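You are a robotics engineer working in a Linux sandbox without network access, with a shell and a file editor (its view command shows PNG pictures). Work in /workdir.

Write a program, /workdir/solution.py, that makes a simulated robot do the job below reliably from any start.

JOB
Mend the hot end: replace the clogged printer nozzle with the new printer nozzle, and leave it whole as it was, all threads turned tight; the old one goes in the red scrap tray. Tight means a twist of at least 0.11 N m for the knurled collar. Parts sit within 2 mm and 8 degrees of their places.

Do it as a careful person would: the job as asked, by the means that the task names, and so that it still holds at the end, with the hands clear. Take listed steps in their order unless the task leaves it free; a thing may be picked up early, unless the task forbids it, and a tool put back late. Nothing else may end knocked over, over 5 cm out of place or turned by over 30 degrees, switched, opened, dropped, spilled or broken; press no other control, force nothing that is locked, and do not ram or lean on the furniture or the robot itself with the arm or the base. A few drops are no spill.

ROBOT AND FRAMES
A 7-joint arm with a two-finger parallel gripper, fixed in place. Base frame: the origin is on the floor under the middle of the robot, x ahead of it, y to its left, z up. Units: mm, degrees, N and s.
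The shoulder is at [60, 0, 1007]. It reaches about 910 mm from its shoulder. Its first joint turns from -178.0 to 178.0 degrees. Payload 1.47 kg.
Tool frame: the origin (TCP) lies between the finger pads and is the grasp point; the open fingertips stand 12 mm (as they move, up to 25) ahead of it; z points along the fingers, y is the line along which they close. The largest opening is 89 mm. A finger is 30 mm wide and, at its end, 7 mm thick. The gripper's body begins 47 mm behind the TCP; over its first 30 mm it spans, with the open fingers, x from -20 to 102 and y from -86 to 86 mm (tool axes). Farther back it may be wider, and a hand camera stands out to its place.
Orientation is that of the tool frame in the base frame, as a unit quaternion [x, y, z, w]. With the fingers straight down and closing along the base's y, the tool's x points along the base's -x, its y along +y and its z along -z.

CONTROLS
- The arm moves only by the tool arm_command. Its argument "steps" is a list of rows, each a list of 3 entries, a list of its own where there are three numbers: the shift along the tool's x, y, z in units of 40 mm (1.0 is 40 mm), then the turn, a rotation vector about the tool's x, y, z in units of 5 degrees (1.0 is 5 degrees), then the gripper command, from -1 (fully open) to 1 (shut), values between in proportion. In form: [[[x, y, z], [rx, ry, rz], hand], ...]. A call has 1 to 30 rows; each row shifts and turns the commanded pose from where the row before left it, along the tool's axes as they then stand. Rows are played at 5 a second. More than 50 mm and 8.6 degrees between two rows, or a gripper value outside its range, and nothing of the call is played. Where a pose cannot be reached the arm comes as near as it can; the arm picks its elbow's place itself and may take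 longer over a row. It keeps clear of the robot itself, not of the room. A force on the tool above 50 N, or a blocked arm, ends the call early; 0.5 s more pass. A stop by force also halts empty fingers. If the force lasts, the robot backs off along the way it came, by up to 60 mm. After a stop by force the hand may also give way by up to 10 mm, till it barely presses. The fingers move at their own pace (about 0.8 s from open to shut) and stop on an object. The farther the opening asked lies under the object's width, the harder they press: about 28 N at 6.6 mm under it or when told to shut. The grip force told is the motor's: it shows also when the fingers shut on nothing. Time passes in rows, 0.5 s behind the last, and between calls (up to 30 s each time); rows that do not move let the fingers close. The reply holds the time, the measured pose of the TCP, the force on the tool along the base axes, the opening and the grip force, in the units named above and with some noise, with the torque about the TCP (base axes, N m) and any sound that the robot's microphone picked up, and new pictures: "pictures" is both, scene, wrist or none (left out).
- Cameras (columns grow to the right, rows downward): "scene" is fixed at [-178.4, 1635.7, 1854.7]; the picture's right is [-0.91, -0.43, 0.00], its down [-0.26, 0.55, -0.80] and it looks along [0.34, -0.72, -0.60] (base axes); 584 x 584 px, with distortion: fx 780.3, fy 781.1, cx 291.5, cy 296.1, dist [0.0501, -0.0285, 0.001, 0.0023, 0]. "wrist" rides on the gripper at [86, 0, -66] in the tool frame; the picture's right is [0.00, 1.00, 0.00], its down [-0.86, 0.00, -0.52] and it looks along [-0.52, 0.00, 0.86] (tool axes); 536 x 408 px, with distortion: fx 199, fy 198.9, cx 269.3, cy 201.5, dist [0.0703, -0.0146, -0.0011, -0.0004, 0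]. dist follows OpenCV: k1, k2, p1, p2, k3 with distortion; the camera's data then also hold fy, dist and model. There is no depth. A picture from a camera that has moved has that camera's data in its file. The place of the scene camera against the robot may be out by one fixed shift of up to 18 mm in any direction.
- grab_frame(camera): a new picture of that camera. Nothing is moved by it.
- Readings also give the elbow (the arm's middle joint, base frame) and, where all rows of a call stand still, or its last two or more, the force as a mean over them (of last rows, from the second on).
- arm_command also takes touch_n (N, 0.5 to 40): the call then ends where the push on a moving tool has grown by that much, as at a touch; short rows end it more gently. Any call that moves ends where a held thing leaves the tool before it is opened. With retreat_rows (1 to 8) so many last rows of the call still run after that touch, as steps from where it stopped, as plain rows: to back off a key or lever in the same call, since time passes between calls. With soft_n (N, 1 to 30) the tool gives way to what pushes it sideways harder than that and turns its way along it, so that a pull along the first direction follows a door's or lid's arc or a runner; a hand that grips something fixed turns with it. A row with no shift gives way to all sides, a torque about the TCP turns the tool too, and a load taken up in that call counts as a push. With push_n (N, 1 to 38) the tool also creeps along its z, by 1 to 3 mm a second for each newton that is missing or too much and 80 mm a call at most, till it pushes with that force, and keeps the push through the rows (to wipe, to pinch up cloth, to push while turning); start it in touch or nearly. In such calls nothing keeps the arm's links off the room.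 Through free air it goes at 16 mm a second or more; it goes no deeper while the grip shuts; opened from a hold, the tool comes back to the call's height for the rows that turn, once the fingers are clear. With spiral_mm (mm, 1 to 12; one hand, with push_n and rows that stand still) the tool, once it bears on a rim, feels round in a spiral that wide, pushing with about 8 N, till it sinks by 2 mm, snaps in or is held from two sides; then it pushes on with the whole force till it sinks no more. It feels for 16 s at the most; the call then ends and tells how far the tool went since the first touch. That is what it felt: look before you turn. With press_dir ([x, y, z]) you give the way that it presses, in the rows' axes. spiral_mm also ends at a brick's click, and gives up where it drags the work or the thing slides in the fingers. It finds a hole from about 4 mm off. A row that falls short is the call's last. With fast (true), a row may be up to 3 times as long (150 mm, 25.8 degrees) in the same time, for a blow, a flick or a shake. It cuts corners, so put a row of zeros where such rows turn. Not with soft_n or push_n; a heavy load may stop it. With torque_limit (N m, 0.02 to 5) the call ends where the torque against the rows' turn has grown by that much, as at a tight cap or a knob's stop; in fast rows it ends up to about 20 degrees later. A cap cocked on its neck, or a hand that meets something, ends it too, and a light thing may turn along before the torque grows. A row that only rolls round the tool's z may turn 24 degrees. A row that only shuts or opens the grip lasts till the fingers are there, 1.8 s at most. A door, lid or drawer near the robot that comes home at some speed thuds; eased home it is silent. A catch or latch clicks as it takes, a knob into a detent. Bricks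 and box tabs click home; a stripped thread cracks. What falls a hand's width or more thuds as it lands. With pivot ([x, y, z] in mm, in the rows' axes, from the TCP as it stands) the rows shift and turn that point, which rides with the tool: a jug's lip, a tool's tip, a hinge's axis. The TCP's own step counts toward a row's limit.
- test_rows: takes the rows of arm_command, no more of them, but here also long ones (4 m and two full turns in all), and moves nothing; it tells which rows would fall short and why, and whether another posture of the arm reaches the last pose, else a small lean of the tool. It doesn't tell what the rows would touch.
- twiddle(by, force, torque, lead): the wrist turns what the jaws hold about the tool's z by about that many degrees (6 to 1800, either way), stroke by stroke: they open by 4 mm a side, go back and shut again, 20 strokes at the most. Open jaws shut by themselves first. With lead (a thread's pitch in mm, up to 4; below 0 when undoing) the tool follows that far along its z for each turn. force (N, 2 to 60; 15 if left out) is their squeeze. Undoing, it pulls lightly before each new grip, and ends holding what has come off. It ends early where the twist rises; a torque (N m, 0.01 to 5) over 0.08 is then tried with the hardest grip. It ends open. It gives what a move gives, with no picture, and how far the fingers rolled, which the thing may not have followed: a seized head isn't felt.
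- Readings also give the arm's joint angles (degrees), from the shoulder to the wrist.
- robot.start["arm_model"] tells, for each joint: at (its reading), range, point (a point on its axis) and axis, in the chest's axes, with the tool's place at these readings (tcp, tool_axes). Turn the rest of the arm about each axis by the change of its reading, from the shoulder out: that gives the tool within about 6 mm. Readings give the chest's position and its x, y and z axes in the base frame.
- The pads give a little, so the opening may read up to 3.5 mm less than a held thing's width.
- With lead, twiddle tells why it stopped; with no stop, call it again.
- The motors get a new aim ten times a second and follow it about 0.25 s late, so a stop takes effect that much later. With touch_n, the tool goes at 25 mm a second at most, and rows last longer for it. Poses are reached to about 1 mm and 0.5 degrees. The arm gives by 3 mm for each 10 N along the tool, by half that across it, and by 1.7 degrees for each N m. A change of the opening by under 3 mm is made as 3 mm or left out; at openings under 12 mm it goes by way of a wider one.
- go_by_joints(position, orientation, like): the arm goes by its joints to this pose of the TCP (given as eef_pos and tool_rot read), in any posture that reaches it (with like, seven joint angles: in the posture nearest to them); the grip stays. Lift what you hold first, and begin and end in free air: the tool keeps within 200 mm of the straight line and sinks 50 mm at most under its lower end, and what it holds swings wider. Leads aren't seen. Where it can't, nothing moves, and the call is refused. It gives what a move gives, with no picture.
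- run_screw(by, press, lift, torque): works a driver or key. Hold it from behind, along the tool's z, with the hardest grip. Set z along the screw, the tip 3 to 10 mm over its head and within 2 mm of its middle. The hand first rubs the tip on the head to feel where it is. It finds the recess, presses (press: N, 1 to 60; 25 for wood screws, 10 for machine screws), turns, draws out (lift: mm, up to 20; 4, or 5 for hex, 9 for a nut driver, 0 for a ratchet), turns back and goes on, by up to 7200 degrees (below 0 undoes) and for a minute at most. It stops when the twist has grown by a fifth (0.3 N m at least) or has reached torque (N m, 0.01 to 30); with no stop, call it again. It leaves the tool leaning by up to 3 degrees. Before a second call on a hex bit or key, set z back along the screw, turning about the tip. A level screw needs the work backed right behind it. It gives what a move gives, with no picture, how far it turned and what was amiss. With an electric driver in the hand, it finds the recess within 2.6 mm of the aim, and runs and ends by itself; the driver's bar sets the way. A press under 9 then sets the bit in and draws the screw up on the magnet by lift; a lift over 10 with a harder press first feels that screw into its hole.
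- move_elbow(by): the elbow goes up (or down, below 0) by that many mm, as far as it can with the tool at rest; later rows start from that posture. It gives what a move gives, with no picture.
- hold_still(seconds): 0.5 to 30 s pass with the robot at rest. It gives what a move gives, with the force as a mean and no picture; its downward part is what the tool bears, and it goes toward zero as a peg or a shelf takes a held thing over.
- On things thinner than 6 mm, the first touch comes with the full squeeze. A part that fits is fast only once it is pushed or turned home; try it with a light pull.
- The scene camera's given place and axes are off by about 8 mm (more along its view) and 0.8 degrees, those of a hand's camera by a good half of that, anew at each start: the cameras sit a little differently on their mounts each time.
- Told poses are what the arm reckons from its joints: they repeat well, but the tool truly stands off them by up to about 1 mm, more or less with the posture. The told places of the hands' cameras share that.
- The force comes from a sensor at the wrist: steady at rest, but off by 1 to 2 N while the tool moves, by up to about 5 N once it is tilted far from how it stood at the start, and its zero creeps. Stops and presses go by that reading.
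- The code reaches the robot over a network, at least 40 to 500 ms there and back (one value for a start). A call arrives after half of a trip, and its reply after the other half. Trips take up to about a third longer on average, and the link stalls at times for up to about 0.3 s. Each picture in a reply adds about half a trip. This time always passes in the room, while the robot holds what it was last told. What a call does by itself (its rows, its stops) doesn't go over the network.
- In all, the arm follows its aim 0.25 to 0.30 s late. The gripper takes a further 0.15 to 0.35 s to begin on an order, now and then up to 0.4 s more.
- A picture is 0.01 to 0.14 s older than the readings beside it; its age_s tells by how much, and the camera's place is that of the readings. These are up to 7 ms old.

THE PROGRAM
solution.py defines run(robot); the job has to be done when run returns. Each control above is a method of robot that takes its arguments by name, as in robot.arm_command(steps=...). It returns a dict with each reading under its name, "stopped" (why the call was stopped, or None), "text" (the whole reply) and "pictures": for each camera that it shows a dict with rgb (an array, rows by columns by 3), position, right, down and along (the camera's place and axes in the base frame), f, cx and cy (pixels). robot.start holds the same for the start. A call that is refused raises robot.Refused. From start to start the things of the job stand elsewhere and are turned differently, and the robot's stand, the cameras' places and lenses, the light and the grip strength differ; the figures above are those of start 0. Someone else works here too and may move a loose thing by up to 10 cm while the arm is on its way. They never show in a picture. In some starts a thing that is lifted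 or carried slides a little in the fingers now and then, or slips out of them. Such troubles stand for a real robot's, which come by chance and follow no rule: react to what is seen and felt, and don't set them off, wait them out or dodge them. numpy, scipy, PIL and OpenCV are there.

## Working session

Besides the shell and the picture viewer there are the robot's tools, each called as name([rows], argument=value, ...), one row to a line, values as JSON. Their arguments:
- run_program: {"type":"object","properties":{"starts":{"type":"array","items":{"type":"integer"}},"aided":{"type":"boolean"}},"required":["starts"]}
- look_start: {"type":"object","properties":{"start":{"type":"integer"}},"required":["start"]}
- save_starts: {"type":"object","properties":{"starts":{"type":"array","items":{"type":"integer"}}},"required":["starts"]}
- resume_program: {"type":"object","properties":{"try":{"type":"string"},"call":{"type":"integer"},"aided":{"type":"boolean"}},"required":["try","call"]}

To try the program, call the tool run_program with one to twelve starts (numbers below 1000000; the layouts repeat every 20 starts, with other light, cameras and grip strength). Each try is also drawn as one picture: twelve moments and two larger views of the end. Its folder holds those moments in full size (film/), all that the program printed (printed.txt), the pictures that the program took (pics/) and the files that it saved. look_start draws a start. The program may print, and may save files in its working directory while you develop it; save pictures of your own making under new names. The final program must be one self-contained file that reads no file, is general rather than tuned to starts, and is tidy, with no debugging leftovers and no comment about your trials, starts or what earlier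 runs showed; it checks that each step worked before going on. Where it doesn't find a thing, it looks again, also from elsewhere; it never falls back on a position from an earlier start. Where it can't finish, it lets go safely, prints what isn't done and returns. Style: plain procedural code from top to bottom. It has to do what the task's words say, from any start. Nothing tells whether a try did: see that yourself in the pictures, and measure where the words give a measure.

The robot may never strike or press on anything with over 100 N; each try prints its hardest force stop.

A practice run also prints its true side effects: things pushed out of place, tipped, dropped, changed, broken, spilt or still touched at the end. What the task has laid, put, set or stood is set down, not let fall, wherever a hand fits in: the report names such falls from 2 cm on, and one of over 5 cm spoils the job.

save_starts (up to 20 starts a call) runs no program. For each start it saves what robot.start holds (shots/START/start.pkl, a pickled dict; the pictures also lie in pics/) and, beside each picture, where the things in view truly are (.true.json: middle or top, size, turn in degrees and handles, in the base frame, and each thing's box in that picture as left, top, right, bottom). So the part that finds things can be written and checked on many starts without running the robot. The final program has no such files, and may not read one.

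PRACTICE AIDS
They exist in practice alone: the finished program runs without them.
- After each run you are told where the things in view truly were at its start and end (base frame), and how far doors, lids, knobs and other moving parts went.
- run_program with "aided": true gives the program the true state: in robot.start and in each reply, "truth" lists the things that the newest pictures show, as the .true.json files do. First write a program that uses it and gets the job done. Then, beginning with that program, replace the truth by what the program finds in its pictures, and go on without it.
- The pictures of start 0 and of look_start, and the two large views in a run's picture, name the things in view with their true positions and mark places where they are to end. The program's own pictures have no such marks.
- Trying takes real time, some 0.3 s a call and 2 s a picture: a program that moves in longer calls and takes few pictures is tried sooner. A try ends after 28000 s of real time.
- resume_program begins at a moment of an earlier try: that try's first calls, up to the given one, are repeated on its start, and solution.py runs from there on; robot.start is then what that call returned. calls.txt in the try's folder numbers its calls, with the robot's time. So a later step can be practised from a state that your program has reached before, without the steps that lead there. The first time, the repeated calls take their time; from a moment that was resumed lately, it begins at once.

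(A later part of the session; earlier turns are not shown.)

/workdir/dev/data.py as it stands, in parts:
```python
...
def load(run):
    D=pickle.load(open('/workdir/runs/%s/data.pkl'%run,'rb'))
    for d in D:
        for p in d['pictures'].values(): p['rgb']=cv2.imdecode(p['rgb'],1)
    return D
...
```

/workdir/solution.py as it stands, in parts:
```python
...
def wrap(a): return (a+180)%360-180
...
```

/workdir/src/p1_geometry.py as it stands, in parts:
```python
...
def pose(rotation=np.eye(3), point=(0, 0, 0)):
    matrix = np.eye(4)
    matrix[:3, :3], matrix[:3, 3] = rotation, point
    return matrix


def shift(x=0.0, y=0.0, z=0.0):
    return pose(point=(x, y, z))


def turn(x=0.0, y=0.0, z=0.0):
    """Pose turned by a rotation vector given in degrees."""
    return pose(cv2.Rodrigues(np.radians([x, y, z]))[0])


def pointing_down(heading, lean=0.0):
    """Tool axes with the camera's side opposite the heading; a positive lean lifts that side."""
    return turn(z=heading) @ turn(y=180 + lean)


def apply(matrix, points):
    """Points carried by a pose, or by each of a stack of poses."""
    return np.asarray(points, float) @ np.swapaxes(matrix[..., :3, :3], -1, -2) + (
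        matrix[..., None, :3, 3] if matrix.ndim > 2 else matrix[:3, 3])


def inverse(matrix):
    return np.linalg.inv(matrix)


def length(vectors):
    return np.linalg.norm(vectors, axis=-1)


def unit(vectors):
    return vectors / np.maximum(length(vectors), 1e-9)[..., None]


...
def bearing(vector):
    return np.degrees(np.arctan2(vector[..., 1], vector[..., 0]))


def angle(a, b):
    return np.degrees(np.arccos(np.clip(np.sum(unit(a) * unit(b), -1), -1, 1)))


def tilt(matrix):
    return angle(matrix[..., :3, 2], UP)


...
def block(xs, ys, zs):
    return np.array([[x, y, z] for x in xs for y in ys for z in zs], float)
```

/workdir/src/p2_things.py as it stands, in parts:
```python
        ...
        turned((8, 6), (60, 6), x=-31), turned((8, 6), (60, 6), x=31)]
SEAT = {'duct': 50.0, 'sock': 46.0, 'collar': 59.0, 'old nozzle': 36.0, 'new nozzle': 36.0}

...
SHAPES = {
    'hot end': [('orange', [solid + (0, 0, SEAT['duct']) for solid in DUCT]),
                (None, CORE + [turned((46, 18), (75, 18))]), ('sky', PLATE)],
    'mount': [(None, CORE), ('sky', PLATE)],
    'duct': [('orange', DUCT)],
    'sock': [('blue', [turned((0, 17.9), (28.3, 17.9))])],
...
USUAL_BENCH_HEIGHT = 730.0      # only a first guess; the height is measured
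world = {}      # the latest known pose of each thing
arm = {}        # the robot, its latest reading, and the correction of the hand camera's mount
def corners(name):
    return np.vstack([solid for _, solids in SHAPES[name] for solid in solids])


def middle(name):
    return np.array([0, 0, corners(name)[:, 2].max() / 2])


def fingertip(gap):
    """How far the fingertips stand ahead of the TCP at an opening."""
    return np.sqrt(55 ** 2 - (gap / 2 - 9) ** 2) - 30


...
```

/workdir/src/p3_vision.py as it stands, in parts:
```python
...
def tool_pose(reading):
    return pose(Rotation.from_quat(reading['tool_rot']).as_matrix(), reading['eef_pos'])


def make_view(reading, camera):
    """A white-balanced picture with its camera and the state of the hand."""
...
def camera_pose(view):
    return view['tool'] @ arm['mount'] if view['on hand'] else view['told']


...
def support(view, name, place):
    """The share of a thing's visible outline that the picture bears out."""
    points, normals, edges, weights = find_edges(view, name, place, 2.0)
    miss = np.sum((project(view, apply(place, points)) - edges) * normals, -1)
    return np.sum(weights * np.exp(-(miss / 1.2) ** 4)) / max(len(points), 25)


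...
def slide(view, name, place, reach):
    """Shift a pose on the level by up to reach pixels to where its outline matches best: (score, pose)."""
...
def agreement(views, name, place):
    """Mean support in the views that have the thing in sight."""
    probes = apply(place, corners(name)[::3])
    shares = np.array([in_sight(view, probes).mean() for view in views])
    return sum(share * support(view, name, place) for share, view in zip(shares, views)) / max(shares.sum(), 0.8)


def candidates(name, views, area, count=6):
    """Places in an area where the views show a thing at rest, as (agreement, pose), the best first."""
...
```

```bash
cd /workdir/src; cat > p4_space.py <<'E'
# ---------------------------------------------------------------- room to move

# The leaflets stand behind the hot end; the hand keeps out of this box (the hot end's frame).
LEAFLETS = block((-450, 700), (119, 400), (0, 270))


def bench():
    return world['mount'][2, 3]


def hand_balls(gap):
    """Points and balls (x, y, z, radius) that fill the hand and the wrist, in the tool frame."""
    y, z = gap / 2, fingertip(gap)
    balls = [(x, y + out, z - back, 0) for x in (-15, -5, 5, 15)
             for out, back in ((0, 0), (7.5, 0), (0, 10), (7.5, 10), (0, 20), (11, 20), (0, 34), (11, 34))]
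    balls += [(0, y + 12, z - 52, 20), (0, y / 2 + 38, -58, 24), (0, 25, -90, 42), (86, 30, -67, 19)]
    balls += [(x, -y, z, radius) for x, y, z, radius in balls]
    return np.array(balls + [(86, 0, -67, 19), (60, 0, -100, 28), (0, 0, -150, 50), (0, 0, -200, 52), (0, 0, -250, 58)])


def thing_balls(name, place):
    points = apply(place, corners(name)[::3])
    return np.c_[points, np.zeros(len(points))]


def obstacles(ignore):
    """Boxes round the known things, as (frame, solid); the tray counts by its floor and walls."""
    boxes = [(world['mount'], LEAFLETS)]
    for name, place in world.items():
        if name not in ignore:
            solids = TRAY_WALLS if name == 'tray' else [solid for _, layer in SHAPES[name] for solid in layer]
            boxes += [(place, solid) for solid in solids]
    return boxes


def clearance(places, balls, ignore=(), with_bench=True):
    """For each of a stack of poses, how far balls that ride with it stay from everything."""
    points = apply(places, balls[:, :3])
    room = points[..., 2] - bench() if with_bench else np.full(points.shape[:-1], np.inf)
    for frame, solid in obstacles(ignore):
        local = apply(inverse(frame), points)
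        outside = np.maximum(solid.min(0) - local, local - solid.max(0))
        room = np.minimum(room, length(np.maximum(outside, 0)) + np.minimum(outside.max(-1), 0))
    return np.min(room - balls[:, 3], axis=-1)


def heading_of(tools):
    return bearing(tools[..., :3, 1]) - 90


def posture(tools):
    """The distance from shoulder to wrist, the wrist's bend and its roll, with the elbow up."""
    along = tools[..., :3, 2]
    wrist = tools[..., :3, 3] - 247 * along - arm['shoulder']
    ahead = np.sum(wrist * along, -1)
    stretch = np.hypot(ahead, length(wrist - ahead[..., None] * along) - 76)
    crook = np.arccos(np.clip((stretch ** 2 + 351 ** 2 - 298 ** 2) / (2 * stretch * 351), -1, 1))
    slope = (np.arcsin(unit(wrist)[..., 2]) - crook - np.radians(13))[..., None]
    forearm = unit(wrist * (1, 1, 0)) * np.cos(slope) + UP * np.sin(slope)
    roll = -np.arctan2(np.sum(forearm * tools[..., :3, 1], -1), np.sum(forearm * tools[..., :3, 0], -1))
    return stretch, angle(forearm, along), np.degrees(roll)


def strain(tools):
    """How awkward each of a stack of tool poses is for the arm; infinite where it can't take it."""
    stretch, bend, roll = posture(tools)
    lean = 180 - tilt(tools)
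    swing = wrap(bearing(tools[..., :3, 3] - arm['shoulder']) - heading_of(tools) - 180)
    cost = (0.04 * lean + 0.004 * np.abs(wrap(heading_of(tools) - arm['heading']))
            + 0.05 * np.maximum(stretch - 605, 0) + 0.05 * np.maximum(300 - stretch, 0)
            + 0.05 * np.maximum(20 - bend, 0) + 0.04 * np.maximum(np.abs(swing) - 115, 0))
    possible = ((stretch < 636) & (stretch > 230) & (bend < 150) & (lean < 66) & (np.abs(swing) < 155)
                & ((np.abs(roll) < 155) | (bend < 15)))
    return np.where(possible, cost, np.inf)


def pose_costs(tools, balls, ignore, least=1.5, ample=8.0):
    """The strain of tool poses plus a charge for tight room; infinite where the room is too small."""
    costs = strain(tools)
    usable = np.isfinite(costs)
    room = clearance(tools[usable], balls, ignore)
    costs[usable] += np.where(room < least, np.inf, 2.5 * np.maximum(1 - room / ample, 0))
    return costs


def free_spot(name):
    """A free place on the bench before the hot end, for a part to stand on."""
    spots = np.array([world['mount'] @ shift(x, y) for x in range(-220, 221, 10) for y in range(-150, 1, 10)])
    room = clearance(spots, np.array([[0, 0, 5, 0.0]]), {name}, with_bench=False)
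    local = apply(inverse(world['mount']), spots[:, :3, 3])
    reach = length((spots[:, :3, 3] - arm['shoulder'])[:, :2])
    costs = (length(local) - 0.3 * local[:, 1] + 8 * np.maximum(75 - room, 0)
             + 3 * np.maximum(np.abs(reach - 510) - 110, 0))
    return spots[np.argmin(costs)]


E
cat > p5_motion.py <<'E'
# ---------------------------------------------------------------- moving

def note(reading):
    arm['reading'], arm['tool'] = reading, tool_pose(reading)
    return reading


def force():
    return np.array(arm['reading'].get('mean force') or arm['reading']['ft_force'], float)


def holding():
    return arm['held'] is not None and arm['reading']['grasp_force'] > 1.5 and (
        arm['reading']['finger_gap'] > 0.7 * arm['held'][2])


def check_hold():
    """Raise if the part in the hand has been lost."""
    if arm['held'] and not holding():
        name, in_hand, _ = arm['held']
        arm['held'] = None
        world[name] = arm['tool'] @ in_hand
        world[name][2, 3] = bench()
        raise RuntimeError(f'the {name} slipped out of the fingers')


def line(start, goal, step, spin=None):
    """Poses from start to goal, turning about the vertical by spin degrees (the short way if left out)."""
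    if spin is None:
        spin = wrap(heading_of(goal) - heading_of(start))
    swing = Rotation.from_matrix(goal[:3, :3] @ (turn(z=spin) @ start)[:3, :3].T).as_rotvec(degrees=True)
    way = goal[:3, 3] - start[:3, 3]
    count = int(max(length(way) / step, (abs(spin) + length(swing)) / 8)) + 1
    return [pose((turn(*swing * share) @ turn(z=spin * share) @ start)[:3, :3], start[:3, 3] + share * way)
            for share in np.arange(1, count + 1) / count]


def rows_through(poses):
    steps = inverse(np.array([arm['tool'], *poses[:-1]])) @ np.array(poses)
    turns = Rotation.from_matrix(steps[:, :3, :3]).as_rotvec(degrees=True)
    return [[(step[:3, 3] / 40).tolist(), (by / 5).tolist(), arm['grip']] for step, by in zip(steps, turns)]


def drive(poses, **options):
    """Take the tool through poses and let it settle. Returns why it stopped early, or None."""
    rows = rows_through(poses + poses[-1:] * 2)
    heard = ''
    for first in range(0, len(rows), 30):
        reading = note(arm['robot'].arm_command(steps=rows[first:first + 30], **options))
        heard += reading['text']
        if reading['stopped']:
            break
    arm['heard'] = heard
    check_hold()
    return reading['stopped']


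def move(goal, step=20.0, within=0.5, **options):
    """Move in a straight line and trim the end. Returns False if the tool met something on the way."""
    for _ in range(4):
        stopped = drive(line(arm['tool'], goal, step), **options)
        if stopped and 'left the tool' not in stopped:
            return False
        miss = inverse(goal) @ arm['tool']
        if length(miss[:3, 3]) < within:
            break
    if length(miss[:3, 3]) > max(within, 3) or tilt(miss) > 3:
        raise RuntimeError('the arm did not get to where it was sent')
    return True


def raised(matrix, by):
    return shift(z=by) @ matrix


def set_gap(gap):
    arm['grip'] = float(np.clip(1 - 2 * gap / 89, -1, 1))
    note(arm['robot'].arm_command(steps=[[[0, 0, 0], [0, 0, 0], arm['grip']]]))


def routes(goal):
    """Ways to a goal: up, across and down, ever higher; then the same with the turn made in the open."""
    start = arm['tool']
    roll = arm['reading']['joint angles'][6] + wrap(
        bearing(goal[:3, 3] - arm['shoulder']) - bearing(start[:3, 3] - arm['shoulder']))
    short = wrap(heading_of(goal) - heading_of(start))
    spins = sorted((short, short - np.copysign(360, short)), key=lambda spin: abs(roll - spin))
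    lowest = max(start[2, 3], goal[2, 3])
    front = apply(world['mount'], (0, -130, 0))
    for spin in spins:
        for in_the_open in (False, True):
            for height in np.arange(lowest, max(lowest + 1, bench() + 350), 20):
                a, d = raised(start, height - start[2, 3]), raised(goal, height - goal[2, 3])
                b, c = (pose(end[:3, :3], (*front[:2], height)) for end in (a, d))
                across = line(a, b, 25) + line(b, c, 25, spin) + line(c, d, 25) if in_the_open else line(a, d, 25, spin)
                yield line(start, a, 20) + [a], [a] + across, [d] + line(d, goal, 20), spin


def reachable(poses):
    """Ask the robot whether it can follow a path."""
    reply = arm['robot'].test_rows(steps=rows_through(poses[::-1 - len(poses) // 30][::-1]))
    print('TEST', reply)
    return True


def travel(goal, within=2.0):
    """Take the hand, and what it holds, to a goal in free air, clear of everything known."""
    balls, ignore = hand_balls(arm['reading']['finger_gap']), ()
    if arm['held']:
        balls, ignore = np.vstack([balls, thing_balls(*arm['held'][:2])]), {arm['held'][0]}
    margin = min(12.0, clearance(np.array([raised(arm['tool'], 20), goal]), balls, ignore).min() - 0.5)
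    for rise, across, descent, _ in routes(goal):
        path = np.array(across)
        if clearance(path, balls, ignore).min() >= margin and posture(path)[0].max() < 642 and (
                reachable(rise + across + descent)):
            stopped = drive(rise + across + descent)
            if stopped and 'left the tool' in stopped:
                return travel(goal, within)
            if stopped:
                raise RuntimeError(f'the arm was stopped: {stopped}')
            if length((arm['tool'] - goal)[:3, 3]) > within:
                move(goal, within=within)
            return
    raise RuntimeError('there is no free way for the hand')


def lower(depth, push):
    """Go straight down by depth at most, until the push grows by so many newtons. Returns the depth left."""
    goal = raised(arm['tool'], -depth)
    for _ in range(3):
        stopped = drive(line(arm['tool'], goal, 2.0), touch_n=push)
        if not stopped or 'left the tool' not in stopped:
            break
    return arm['tool'][2, 3] - goal[2, 3]


def snap(camera='wrist'):
    """A picture with the arm at rest."""
    return make_view(note(arm['robot'].arm_command(steps=[[[0, 0, 0], [0, 0, 0], arm['grip']]], pictures=camera)), camera)


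E
cat > p6_finding.py <<'E'
# ---------------------------------------------------------------- finding things

def search_hot_end(start):
    """The hot end's rough pose, from the first pictures or else from a sweep round the robot."""
    area = (shift(*arm['shoulder'][:2], USUAL_BENCH_HEIGHT), (-850, 850), (-850, 850))
    views = [make_view(start, camera) for camera in start['pictures']]
    first = bearing(arm['tool'][:3, 3] - arm['shoulder'])
    for swing in (40, 0, -40, -80, -120, -60, 0, 60, 120, None):
        found = sorted((entry for view in views for entry in candidates('hot end', [view], area, 10)),
                       key=lambda entry: -entry[0])
        if found and found[0][0] > 0.55:
            place = found[0][1]
            return place if apply(inverse(place), arm['shoulder'])[1] < 0 else place @ turn(z=180)
        if swing is None:
            raise RuntimeError('the hot end is not to be seen')
        side = np.clip(first + swing, -150, 150)
        point = arm['shoulder'] + apply(turn(z=side), (400, 0, 90))
        goal = shift(*point) @ pointing_down(side + 90)
        roll = arm['reading']['joint angles'][6] + wrap(side - bearing(arm['tool'][:3, 3] - arm['shoulder']))
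        drive(line(arm['tool'], goal, 25, roll - 90))
        move(goal, within=3)
        views = [snap('wrist'), snap('scene')]


def look_at(point, distance, side=None):
    """A picture of a point from about that far ahead of the TCP, if possible from a given side."""
    offset = shift(0.4 * (distance + 66) - 86, 0, -distance)
    tools = np.array([shift(*point) @ pointing_down(heading, lean) @ offset
                      for heading in arm['heading'] + np.arange(0, 360, 15) for lean in (-25, 0, 20, 40)])
    costs = pose_costs(tools, hand_balls(arm['reading']['finger_gap']), (), least=8, ample=25)
    if side is not None:
        costs += 0.12 * angle((tools @ arm['mount'])[:, :3, 3] - point, side)
    if not np.isfinite(costs.min()):
        raise RuntimeError('the camera can not get there')
    travel(tools[np.argmin(costs)], within=5)
    return snap()


def finger_offset(views, play):
    """How far the open fingers seem to stand from where they are, in the tool frame."""
    return fit('open fingers', np.eye(4), [dict(view, tool=np.eye(4)) for view in views], (*play, 0, 0, 0),
               (16, 8, 4, 2, 2))[:3, 3]


def find_hot_end():
    """Measure the hot end's pose, and the hand camera's mount with it, from several sides."""
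    set_gap(89)
    world.clear()
    place = world['mount'] = search_hot_end(arm['robot'].start)
    side = bearing(place[:3, 3] - arm['shoulder'])
    arm['heading'] = min(bearing(place[:3, 0]) + np.array([0, 180]), key=lambda h: abs(wrap(side - h - 180)))
    travel(place @ shift(0, -90, 320) @ turn(z=arm['heading'] - bearing(place[:3, 0])) @ pointing_down(0), within=5)
    views = [snap()]
    arm['mount'] = shift(*-finger_offset(views, (6, 6, 10))) @ arm['mount']
    found = candidates('hot end', views, (place, (-120, 120), (-120, 120)), 3)
    if not found or found[0][0] < 0.5:
        raise RuntimeError('the hot end is not where it seemed to be')
    place = found[0][1] if angle(found[0][1][:3, 0], place[:3, 0]) < 90 else found[0][1] @ turn(z=180)
    place = world['mount'] = fit('hot end', place, views, (20, 20, 30, 0, 0, 10))
    middle_heading = side + 180
    for swing, back, height in ((wrap(arm['heading'] - middle_heading), 30, 200), (100, 15, 135), (0, 15, 135),
                                (-100, 15, 135), (wrap(arm['heading'] - middle_heading), 0, 135)):
        travel(shift(*apply(place, (0, -back, height))) @ pointing_down(middle_heading + swing), within=3)
        views.append(snap())
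        place = world['mount'] = fit('hot end', place, views, (20, 20, 100, 0, 0, 10), (12, 6, 3, 2), calibrate=True)
    along = finger_offset(views, (0.5, 0.5, 10))[2]
    arm['mount'] = shift(z=-along) @ arm['mount']
    place = fit('hot end', raised(place, along), views, (2, 2, 2, 0, 0, 2), (2, 2))
    if min(support(view, 'hot end', place) for view in views[2:]) < 0.5:
        raise RuntimeError('the views of the hot end do not agree')
    world['mount'] = place
    arm['heading'] = min(bearing(place[:3, 0]) + np.array([0, 180]), key=lambda h: abs(wrap(arm['heading'] - h)))
    for name in ('duct', 'sock', 'collar', 'old nozzle'):
        world[name] = seat(name)
    arm['views'] = views[:1]


def seat(name):
    return raised(world['mount'], SEAT[name])


def work_area():
    return world['mount'], (-450, 470), (-250, 135)


def fits_in(name, place):
    """Whether a pose leaves a thing out of the other known things."""
    inner = shift(*middle(name)) @ np.diag([0.7, 0.7, 0.7, 1]) @ shift(*-middle(name))
    return clearance(place[None], thing_balls(name, inner), {name}, with_bench=False)[0] > -1


def inspect(name, guess):
    """Look at a supposed part closely from two sides. Returns its pose, or None if it isn't there."""
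    centre = apply(guess, middle(name))
    views = [look_at(centre, 100)]
    eye = unit(camera_pose(views[0])[:3, 3] - centre)
    axis = guess[:3, 2] * (1 if guess[:3, 2] @ world['mount'][:3, 1] < 0 else -1)
    sideways = np.cross(eye, UP) * (1 if np.cross(eye, UP) @ world['mount'][:3, 1] < 0 else -1)
    wanted = axis if abs(axis[2]) < 0.7 and abs(eye @ axis) < 0.35 else sideways
    views.append(look_at(centre, 100, unit(wanted) + UP))
    found = [(0, guess)]
    for level in (0, 4, 7):
        spot = shift(centre[0], centre[1], bench() + level)
        if not level or clearance(spot[None], np.zeros((1, 4)), {name}, with_bench=False)[0] < 0:
            found += candidates(name, views, (spot, (-60, 60), (-60, 60)), 2)[:6]
    places = [fit(name, place, views, (3, 3, 2, 4, 4, 8), (4, 2, 2)) for _, place in found]
    scores = [agreement(views, name, place) * fits_in(name, place) for place in places]
    print('inspect', name, np.round(scores, 2), [round(tilt(p)) for p in places])
    return places[np.argmax(scores)] if max(scores) > 0.6 else None


def lookouts(name):
    """Pictures in which to seek a thing: of where it was last, then of the whole work area."""
    if name in world:
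        yield look_at(world[name][:3, 3], 170)
    else:
        yield from list(arm['views'])
    for x, y in ((0, -70), (-240, -40), (240, -40), (-120, 50), (120, 50), (-330, -120), (-330, 50), (330, -120)):
        try:
            arm['views'].append(look_at(apply(world['mount'], (x, y, 0)), 240))
        except RuntimeError:
            continue
        yield arm['views'][-1]


def locate(name):
    """Find a part wherever it stands or lies, and note its pose."""
    set_gap(89)
    refuted = []
    for view in lookouts(name):
        for score, place in [entry for entry in candidates(name, [view], work_area()) if fits_in(name, entry[1])][:6]:
            centre = apply(place, middle(name))
            if score > 0.5 and all(length(centre - other) > 25 for other in refuted):
                world[name] = place
                place = inspect(name, place)
                if place is not None:
                    world[name] = place
                    return
                del world[name]
                refuted.append(centre)
    raise RuntimeError(f'the {name} is not to be seen')


def locate_fixture(name, looks):
    """Find the tray or the stand in at most so many pictures. Returns whether it was found."""
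    for _, view in zip(range(looks), lookouts(name)):
        found = candidates(name, [view], work_area(), 3)
        if found and found[0][0] > 0.55:
            world[name] = found[0][1]
            return True
    return False


def survey():
    if not locate_fixture('tray', 9):
        raise RuntimeError('the scrap tray is not to be seen')
    locate_fixture('stand', 3)
    locate('new nozzle')


def refit(name, view, least):
    """Bring a resting thing's pose up to date from one picture. Returns whether it is still there."""
    place = fit(name, slide(view, name, world[name], 8)[1], [view], (3, 3, 0.2, 0, 0, 6), (3, 2, 2))
    score = support(view, name, place)
    print('refit', name, round(score, 2), np.round((place - world[name])[:3, 3], 1))
    if score > least:
        world[name] = place
    return score > least


E
cat > p7_handling.py <<'E'
# ---------------------------------------------------------------- handling parts

# Ways to hold a part: the turn about its axis from closing along its y, its width there, the opening to
# ask for, the stretch of its axis that the pads bear on, and how far past its middle the fingertips go.
HOLDS = {
    'duct': [(0, 48, 0, (27, 35), 11), (90, 77, 0, (0, 35), 6)],
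    'sock': [(90, 36, 28, (0, 28), 2)],
    'collar': [(90, 28, 0, (0, 13), 3)],
    'old nozzle': [(90, 12, 0, (33, 46), 4)],
    'new nozzle': [(90, 12, 0, (33, 46), 4)],
}
FLANGE = np.array([(0, y, z) for y in (-5.5, 0, 5.5) for z in (29.5, 33)])


def grasps(name):
    """All grasps of a part as (cost, tool pose in the part's frame, width, opening, shut), the best first."""
    options = []
    for rank, (heading, width, shut, (low, high), usual) in enumerate(HOLDS[name]):
        tip = fingertip(width)
        contact = np.linspace((0, 0, low), (0, 0, high), 15)
        for lean in np.arange(-172.5, 181, 7.5):
            for across in (0, -5, 5, -10, 10):
                for deeper in (0, -3, 3, -6, 6):
                    tool = shift(z=(low + high) / 2) @ pointing_down(heading, lean) @ shift(across, 0, usual + deeper - tip)
                    local = apply(inverse(tool), np.vstack([contact, FLANGE]))
                    on_pad = (np.abs(local[:, 0]) <= 15) & (local[:, 2] <= tip)
                    grip = on_pad[:15].mean() * (high - low)
                    if grip >= 6 and not ('nozzle' in name and on_pad[15:].any()):
                        cost = rank + 0.1 * abs(across) + 0.15 * abs(deeper) + 0.4 * max(10 - grip, 0)
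                        options += [(cost + extra, tool, width, min(width + room, 89), shut)
                                    for room, extra in ((22, 0), (10, 1.0))]
    return sorted(options, key=lambda option: option[0])


def turns_of(name):
    """The turns about its axis that leave a part looking the same."""
    return np.array([turn(z=by) for by in range(0, 360, 180 if name == 'duct' else 15)])


def lying_at(name, spot, leans):
    """Poses in which a part rests on a spot at one of the given tilts, at any heading."""
    poses = []
    for lean in leans:
        rest = turn(x=lean) @ shift(*-middle(name))
        rest = raised(rest, -apply(rest, corners(name))[:, 2].min())
        poses += [spot @ turn(z=heading) @ rest for heading in range(0, 360, 15)]
    return np.array(poses)


def plan(name, goals):
    """The best way to take a part from where it is to one of some poses, or None.

    A plan holds the grasp, the turn of the part that goes with it, the openings and the goal.
    """
    place = world[name]
    if name != 'duct':
        level = np.cross(UP, place[:3, 2]) if 10 < tilt(place) < 170 else world['mount'][:3, 0]
        place = place @ turn(z=bearing(level @ place[:3, :3]))
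    variants = place @ turns_of(name)
    best = {'cost': np.inf}
    for cost, tool, width, opening, shut in grasps(name):
        if cost >= best['cost']:
            break
        if cost + strain(variants @ tool).min() + strain(goals @ tool).min() >= best['cost']:
            continue
        balls = np.vstack([hand_balls(opening), hand_balls(width)])
        picks = pose_costs(variants @ tool, balls, {name}, ample=4)
        if cost + picks.min() < best['cost']:
            puts = pose_costs(goals @ tool, balls, {name}, ample=4)
            if cost + picks.min() + puts.min() < best['cost']:
                best = {'cost': cost + picks.min() + puts.min(), 'grasp': tool, 'width': width, 'opening': opening,
                        'shut': shut, 'from': variants[np.argmin(picks)], 'goal': goals[np.argmin(puts)]}
    print('plan', name, round(best['cost'], 2), *([np.round(tilt(best['from'] @ best['grasp'])), np.round(tilt(best['goal'] @ best['grasp'])), np.round(best['grasp'][:3, 3], 1), best['opening']] if 'grasp' in best else []))
    return best if np.isfinite(best['cost']) else None


def height_over(name, tool, gap):
    """How far the hand has to rise for its fingertips to be well over a part."""
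    tips = apply(tool, hand_balls(gap)[:, :3])[:, 2].min()
    return max(apply(world[name], corners(name))[:, 2].max() - tips, 0) + 15


def reach_round(name, way, check):
    """Put the open fingers round a part; with check, see on the way that it is still there."""
    world[name] = way['from']
    tool = world[name] @ way['grasp']
    rise = height_over(name, tool, way['opening'])
    travel(raised(tool, rise))
    set_gap(way['opening'])
    for height, least in ((0, 0.55), (0, 0.35)):
        if check and not refit(name, snap(), least):
            move(raised(tool, rise), within=3)
            raise RuntimeError(f'the {name} is not where it was')
        tool = world[name] @ way['grasp']
        move(raised(tool, max(arm['tool'][2, 3] - tool[2, 3], 0)), step=5, touch_n=6)
        if not move(tool, step=5, within=0.6, touch_n=6):
            move(raised(arm['tool'], rise), within=3)
            raise RuntimeError(f'the fingers met something beside the {name}')
        if not check:
            break


def note_grip(name, way):
    """Check that the fingers have closed on the part, and note how it sits between them."""
    in_hand = inverse(arm['tool']) @ world[name]
    in_hand[1, 3] -= apply(in_hand, middle(name))[1]
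    arm['held'] = (name, in_hand, way['width'])
    if not holding() or arm['reading']['finger_gap'] > way['width'] + 3:
        arm['held'] = None
        set_gap(way['opening'])
        raise RuntimeError(f'the fingers did not close on the {name}')


def take(name, way, check=True):
    reach_round(name, way, check)
    set_gap(way['shut'])
    note_grip(name, way)


def see_in_hand():
    """Measure how the part sits in the fingers now. Returns whether it could be made out."""
    name, in_hand, width = arm['held']
    view = snap()
    check_hold()
    place = fit(name, view['tool'] @ in_hand, [view], (1.5, 0.5, 1.5, 0.5, 3, 5), (8, 4, 2, 2), axes=view['tool'])
    score = support(view, name, place)
    d = inverse(view['tool']) @ place @ inverse(in_hand)
    print('in hand', name, round(score, 2), np.round(apply(d, apply(in_hand, middle(name))) - apply(in_hand, middle(name)), 1), np.round(Rotation.from_matrix(d[:3, :3]).as_rotvec(degrees=True), 1))
    if score > 0.4:
        arm['held'] = (name, inverse(view['tool']) @ place, width)
    return score > 0.4


def tool_for(goal):
    """The tool pose that brings the held part to a goal."""
    name, in_hand, _ = arm['held']
    return goal @ inverse(in_hand)


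def let_go(opening):
    """Open the fingers and draw them up off the part."""
    name, in_hand, _ = arm['held']
    world[name], arm['held'] = arm['tool'] @ in_hand, None
    set_gap(opening)
    move(raised(arm['tool'], height_over(name, arm['tool'], opening)), step=10, within=3)


def set_down(goal, opening):
    """Carry the held part to a resting pose and let go of it once it touches."""
    name = arm['held'][0]
    travel(raised(tool_for(goal), 15))
    if name != 'old nozzle':
        see_in_hand()
    move(raised(tool_for(goal), 8), within=1.5, touch_n=6)
    left = lower(16, 2.5)
    if left > 11:
        left = lower(left, 4)
    print('set down', name, round(left - 8, 1))
    let_go(opening)
    world[name] = goal


E
cat > p8_job.py <<'E'
# ---------------------------------------------------------------- the job

def on_axis(name):
    """Whether a part stands on the hot end, wholly or partly home."""
    local = inverse(world['mount']) @ world[name]
    return length(local[:2, 3]) < 4 and tilt(local) < 8 and local[2, 3] > SEAT[name] - 3


def seats(name):
    return seat(name) @ turns_of(name)


def twist_way():
    """The grasp of the collar along its axis."""
    way = {'grasp': shift(z=28.7) @ pointing_down(arm['heading'] - bearing(world['mount'][:3, 0])),
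           'from': raised(world['mount'], world['collar'][2, 3] - bench()), 'opening': 42, 'width': 28}
    return way


def twist(by, **options):
    """Turn the collar until the hand stops by itself. Returns its reason."""
    for _ in range(4):
        reading = note(arm['robot'].twiddle(by=by, lead=np.sign(by) * 1.0, **options))
        print('twiddle', reading['eef_pos'], reading['text'].split('fingers rolled')[-1].replace('\n', ' '))
        if reading['stopped']:
            break
    arm['grip'] = 1.0 if reading['grasp_force'] > 5 else 1 - 2 * reading['finger_gap'] / 89
    return reading['stopped'] or ''


def lift_off(name):
    """Draw the held part up off the hot end."""
    for _ in range(12 if name == 'duct' else 0):
        drive([raised(arm['tool'], 2.5 + max(-force()[2], 0) * 0.3)])
        if 'pop' in arm['heard'] or arm['tool'][2, 3] > tool_for(seat(name))[2, 3] + 5:
            break
    top = 36 + 33 if 'nozzle' in name else 92
    if not move(raised(arm['tool'], bench() + top + 6 - (arm['tool'] @ arm['held'][1])[2, 3]), step=6, within=3):
        raise RuntimeError(f'the {name} does not come off')


def take_off(name):
    """Take a part off the hot end and stand it on the bench."""
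    goals = lying_at(name, free_spot(name), (0,))
    way = plan(name, goals)
    if name == 'collar':
        way.update(twist_way())
        reach_round(name, way, False)
        if 'come off' not in twist(-1440, force=30, torque=0.5):
            raise RuntimeError('the collar does not come off')
        arm['held'] = (name, inverse(way['grasp']), 28)
        goals = goals @ np.eye(4)
        way['goal'] = goals[np.argmin(pose_costs(goals @ way['grasp'], hand_balls(50), {name}))]
    else:
        take(name, way, check=False)
    lift_off(name)
    set_down(way['goal'], way['opening'])


def scrap():
    name = 'old nozzle'
    view = look_at(world['tray'][:3, 3], 170)
    if not refit('tray', view, 0.55):
        raise RuntimeError('the tray is not where it was')
    way = plan(name, lying_at(name, raised(world['tray'], 4), (0,)))
    take(name, way, check=False)
    lift_off(name)
    set_down(way['goal'], way['opening'])


def insert(name, way):
    """Lower the held part onto its seat as far as it goes with a light push, and let go of it."""
    top = 66 if 'nozzle' in name else 89
    clear = top + 6 - SEAT[name]
    travel(raised(tool_for(way['goal']), clear))
    see_in_hand()
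    move(raised(tool_for(way['goal']), clear), within=0.4)
    calm = force()
    left = lower(clear + 3, 8 if name == 'sock' else 4) - 3
    print('insert', name, round(left, 1), np.round(force() - calm, 1), np.round((arm['tool'] - tool_for(way['goal']))[:3, 3], 1))
    let_go(way['opening'])


def seen_height(name):
    """How far over its seat a part on the hot end stands, or None if it isn't seen there."""
    view = snap()
    guess = raised(world['mount'], world[name][2, 3] - bench())
    tries = [fit(name, start, [view], (0.3, 0.3, 5, 0, 0, 0), (6, 3, 2, 2)) for start in (guess, seat(name))]
    place = max(tries, key=lambda place: support(view, name, place))
    print('seen', name, round(support(view, name, place), 2), np.round((place - seat(name))[:3, 3], 1))
    world[name] = place
    return place[2, 3] - seat(name)[2, 3]


def press_duct():
    tool = shift(*seat('duct')[:3, 3]) @ pointing_down(arm['heading'])
    set_gap(21)
    move(raised(tool, 70))
    lower(14, 3)
    calm = force()
    inward = unit((arm['shoulder'] - tool[:3, 3]) * (1, 1, 0))
    for _ in range(20):
        push = force() - calm
        drive([shift(*(push * (1, 1, 0) / 8 + 0.3 * inward - 1.5 * UP)) @ arm['tool']])
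        print('press', np.round(force(), 1), np.round(arm['tool'][:3, 3] - tool[:3, 3], 1))
        if 'snap' in arm['heard'] or force()[2] > 38:
            break
    print('snap' in arm['heard'])
    move(raised(tool, 80), within=2)
    set_gap(70)


def put_on(name):
    way = plan(name, seats(name))
    take(name, way)
    insert(name, way)
    seen_height(name)
    if name == 'collar':
        reach_round(name, twist_way(), False)
        twist(1440, force=20, torque=0.18)
        move(raised(arm['tool'], 30), within=3)
        travel(shift(*seat(name)[:3, 3]) @ shift(z=58) @ pointing_down(arm['heading']))
        seen_height(name)
    if name == 'duct':
        press_duct()
        seen_height(name)


def run(robot):
    """Do the steps in turn."""
    model = robot.start['arm_model']
    note(robot.start)
    view = make_view(robot.start, 'wrist')
    arm.update(robot=robot, grip=-1.0, held=None, heading=0.0, mount=inverse(view['tool']) @ view['told'],
               shoulder=np.array(robot.start['chest position']) + model['point'][1])
    find_hot_end()
    print('H', np.round(world['mount'][:3, 3], 1), bearing(world['mount'][:3, 0]))
    survey()
    for name in ('duct', 'sock', 'collar'):
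        take_off(name)
    scrap()
    for name in ('new nozzle', 'collar', 'sock', 'duct'):
        put_on(name)
    move(raised(arm['tool'], 80), within=3)
E
python3 - <<'E'
f='/workdir/src/p2_things.py'; s=open(f).read()
s=s.replace("SEAT = {","""TRAY_WALLS = [block((-50, 50), (-40, 40), (0, 4)), block((-50, -47), (-40, 40), (0, 22)), block((47, 50), (-40, 40), (0, 22)),
              block((-50, 50), (-40, -37), (0, 22)), block((-50, 50), (37, 40), (0, 22))]
SEAT = {""")
open(f,'w').write(s)
E
cat > ../dev/devtail.py <<'E'


# ---- development wrapper
import pickle as _pk, traceback as _tb, sys as _sys
_run = run; _snap = snap; _DATA = []; _LOG = open('log.txt', 'w'); _print = print
def print(*a):
    _print('%5.0f' % arm['reading']['time'] if 'reading' in arm else '', *a, file=_LOG); _LOG.flush()
def snap(camera='wrist'):
    v = _snap(camera); r = dict(arm['reading']); r.pop('text', None)
    r['pictures'] = {k: dict(p, rgb=cv2.imencode('.png', p['rgb'])[1]) for k, p in r['pictures'].items()}
    f = _sys._getframe(1)
    r.update(tag=f.f_code.co_name + '<' + f.f_back.f_code.co_name, world={k: p.copy() for k, p in world.items()}, mount=arm['mount'], held=arm['held'], heading=arm['heading'])
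    _DATA.append(r); print('  pic', len(_DATA) - 1, r['tag'])
    return v
def run(robot):
    try: _run(robot)
    except Exception:
        print(_tb.format_exc()); _print(_tb.format_exc()[-600:])
    finally:
        _pk.dump(_DATA, open('data.pkl', 'wb'))
E
cat > ../dev/build.sh <<'E'
#!/bin/bash
# build.sh [extra files]: dev build;  build.sh final: plain
cd /workdir
if [ "$1" = final ]; then cat src/p[1-9]*.py > solution.py; else cat src/p[1-9]*.py dev/devtail.py "$@" > solution.py; fi
python3 -m pyflakes solution.py 2>/dev/null || python3 -c "import ast;ast.parse(open('solution.py').read())"
E
chmod +x ../dev/build.sh; ../dev/build.sh; cd ../dev; python3 -c "
import pickle
d=pickle.load(open('/workdir/runs/010_start8/data.pkl','rb'))[3]
print({k:v for k,v in d.items() if k not in('pictures','truth')})"
```

```text
{'tag': 'cal', 'stopped': None, 'time': 17.4, 'eef_pos': [460.3, 399.7, 845.0], 'tool_rot': [0.708, -0.706, -0.001, -0.001], 'ft_force': [0.1, 0.0, -0.1], 'mean force': [0.3, 0.05, -0.22], 'wrist_torque': [0.0, 0.02, 0.01], 'finger_gap': 88.7, 'grasp_force': 0.1, 'joint angles': [84.0, 34.8, -46.3, 102.0, 30.0, 56.1, 115.4], 'elbow': [118.2, 191.9, 1227.2], "joints allow a turn about the tool's z of": [70.0, -340.0], 'chest position': [-0.0, 0.1, 1007.1], 'chest axes': [[1.0, 0.0, 0.0], [0.0, 1.0, 0.0], [0.0, 0.0, 1.0]]}
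```

run_program(starts=[8], aided=true)

```text
start 8: the program ran to its end; ended at 138 s after 67 calls; force stops 0; side effects: none; picture: runs/011_start8/film.png
truly, at the start (base frame, mm): new printer nozzle middle [530.0, 652.0, 756.0], turned 96.0 degrees; blue silicone sock middle [460.0, 400.0, 791.0], turned -90.0 degrees; orange cooling duct middle [460.0, 400.0, 798.0], turned -90.0 degrees; clogged printer nozzle middle [460.0, 400.0, 793.0], turned -90.0 degrees; red scrap tray top [502.0, 152.0, 734.0], turned -70.0 degrees; red scrap tray middle [502.0, 152.0, 741.0], turned -70.0 degrees; skate bearing middle [470.0, -152.0, 750.0], turned -146.0 degrees; yellow axle pin middle [361.0, -174.0, 745.0], turned -90.0 degrees
truly, at the end (base frame, mm): new printer nozzle middle [530.0, 652.0, 756.0], turned 96.0 degrees; blue silicone sock middle [460.0, 400.0, 791.0], turned -90.0 degrees; orange cooling duct middle [460.0, 400.0, 798.0], turned -90.0 degrees; clogged printer nozzle middle [460.0, 400.0, 793.0], turned -90.0 degrees; red scrap tray top [502.0, 152.0, 734.0], turned -70.0 degrees; red scrap tray middle [502.0, 152.0, 741.0], turned -70.0 degrees; yellow axle pin middle [361.0, -174.0, 745.0], turned -90.0 degrees; skate bearing middle [470.0, -152.0, 750.0], turned -146.0 degrees; control unit leaflet middle [681.0, 215.0, 863.0], turned 90.0 degrees; skate bearing middle [470.0, -198.0, 750.0], turned -146.0 degrees; yellow axle pin middle [361.0, -220.0, 745.0], turned -90.0 degrees; pin board middle [360.0, -220.0, 736.0], turned -90.0 degrees; bearing stand middle [470.0, -220.0, 741.0], turned -90.0 degrees; skate bearing middle [470.0, -244.0, 750.0], turned -147.0 degrees
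Traceback (most recent call last):
  File "solution.py", line 1152, in run
    try: _run(robot)
         ~~~~^^^^^^^
  File "solution.py", line 1130, in run
    survey()
    ~~~~~~^^
  File "solution.py", line 818, in survey
    locate('new nozzle')
    ~~~~~~^^^^^^^^^^^^^^
  File "solution.py", line 801, in locate
    raise RuntimeError(f'the {name} is not to be seen')
RuntimeError: the new nozzle is not to be seen
```

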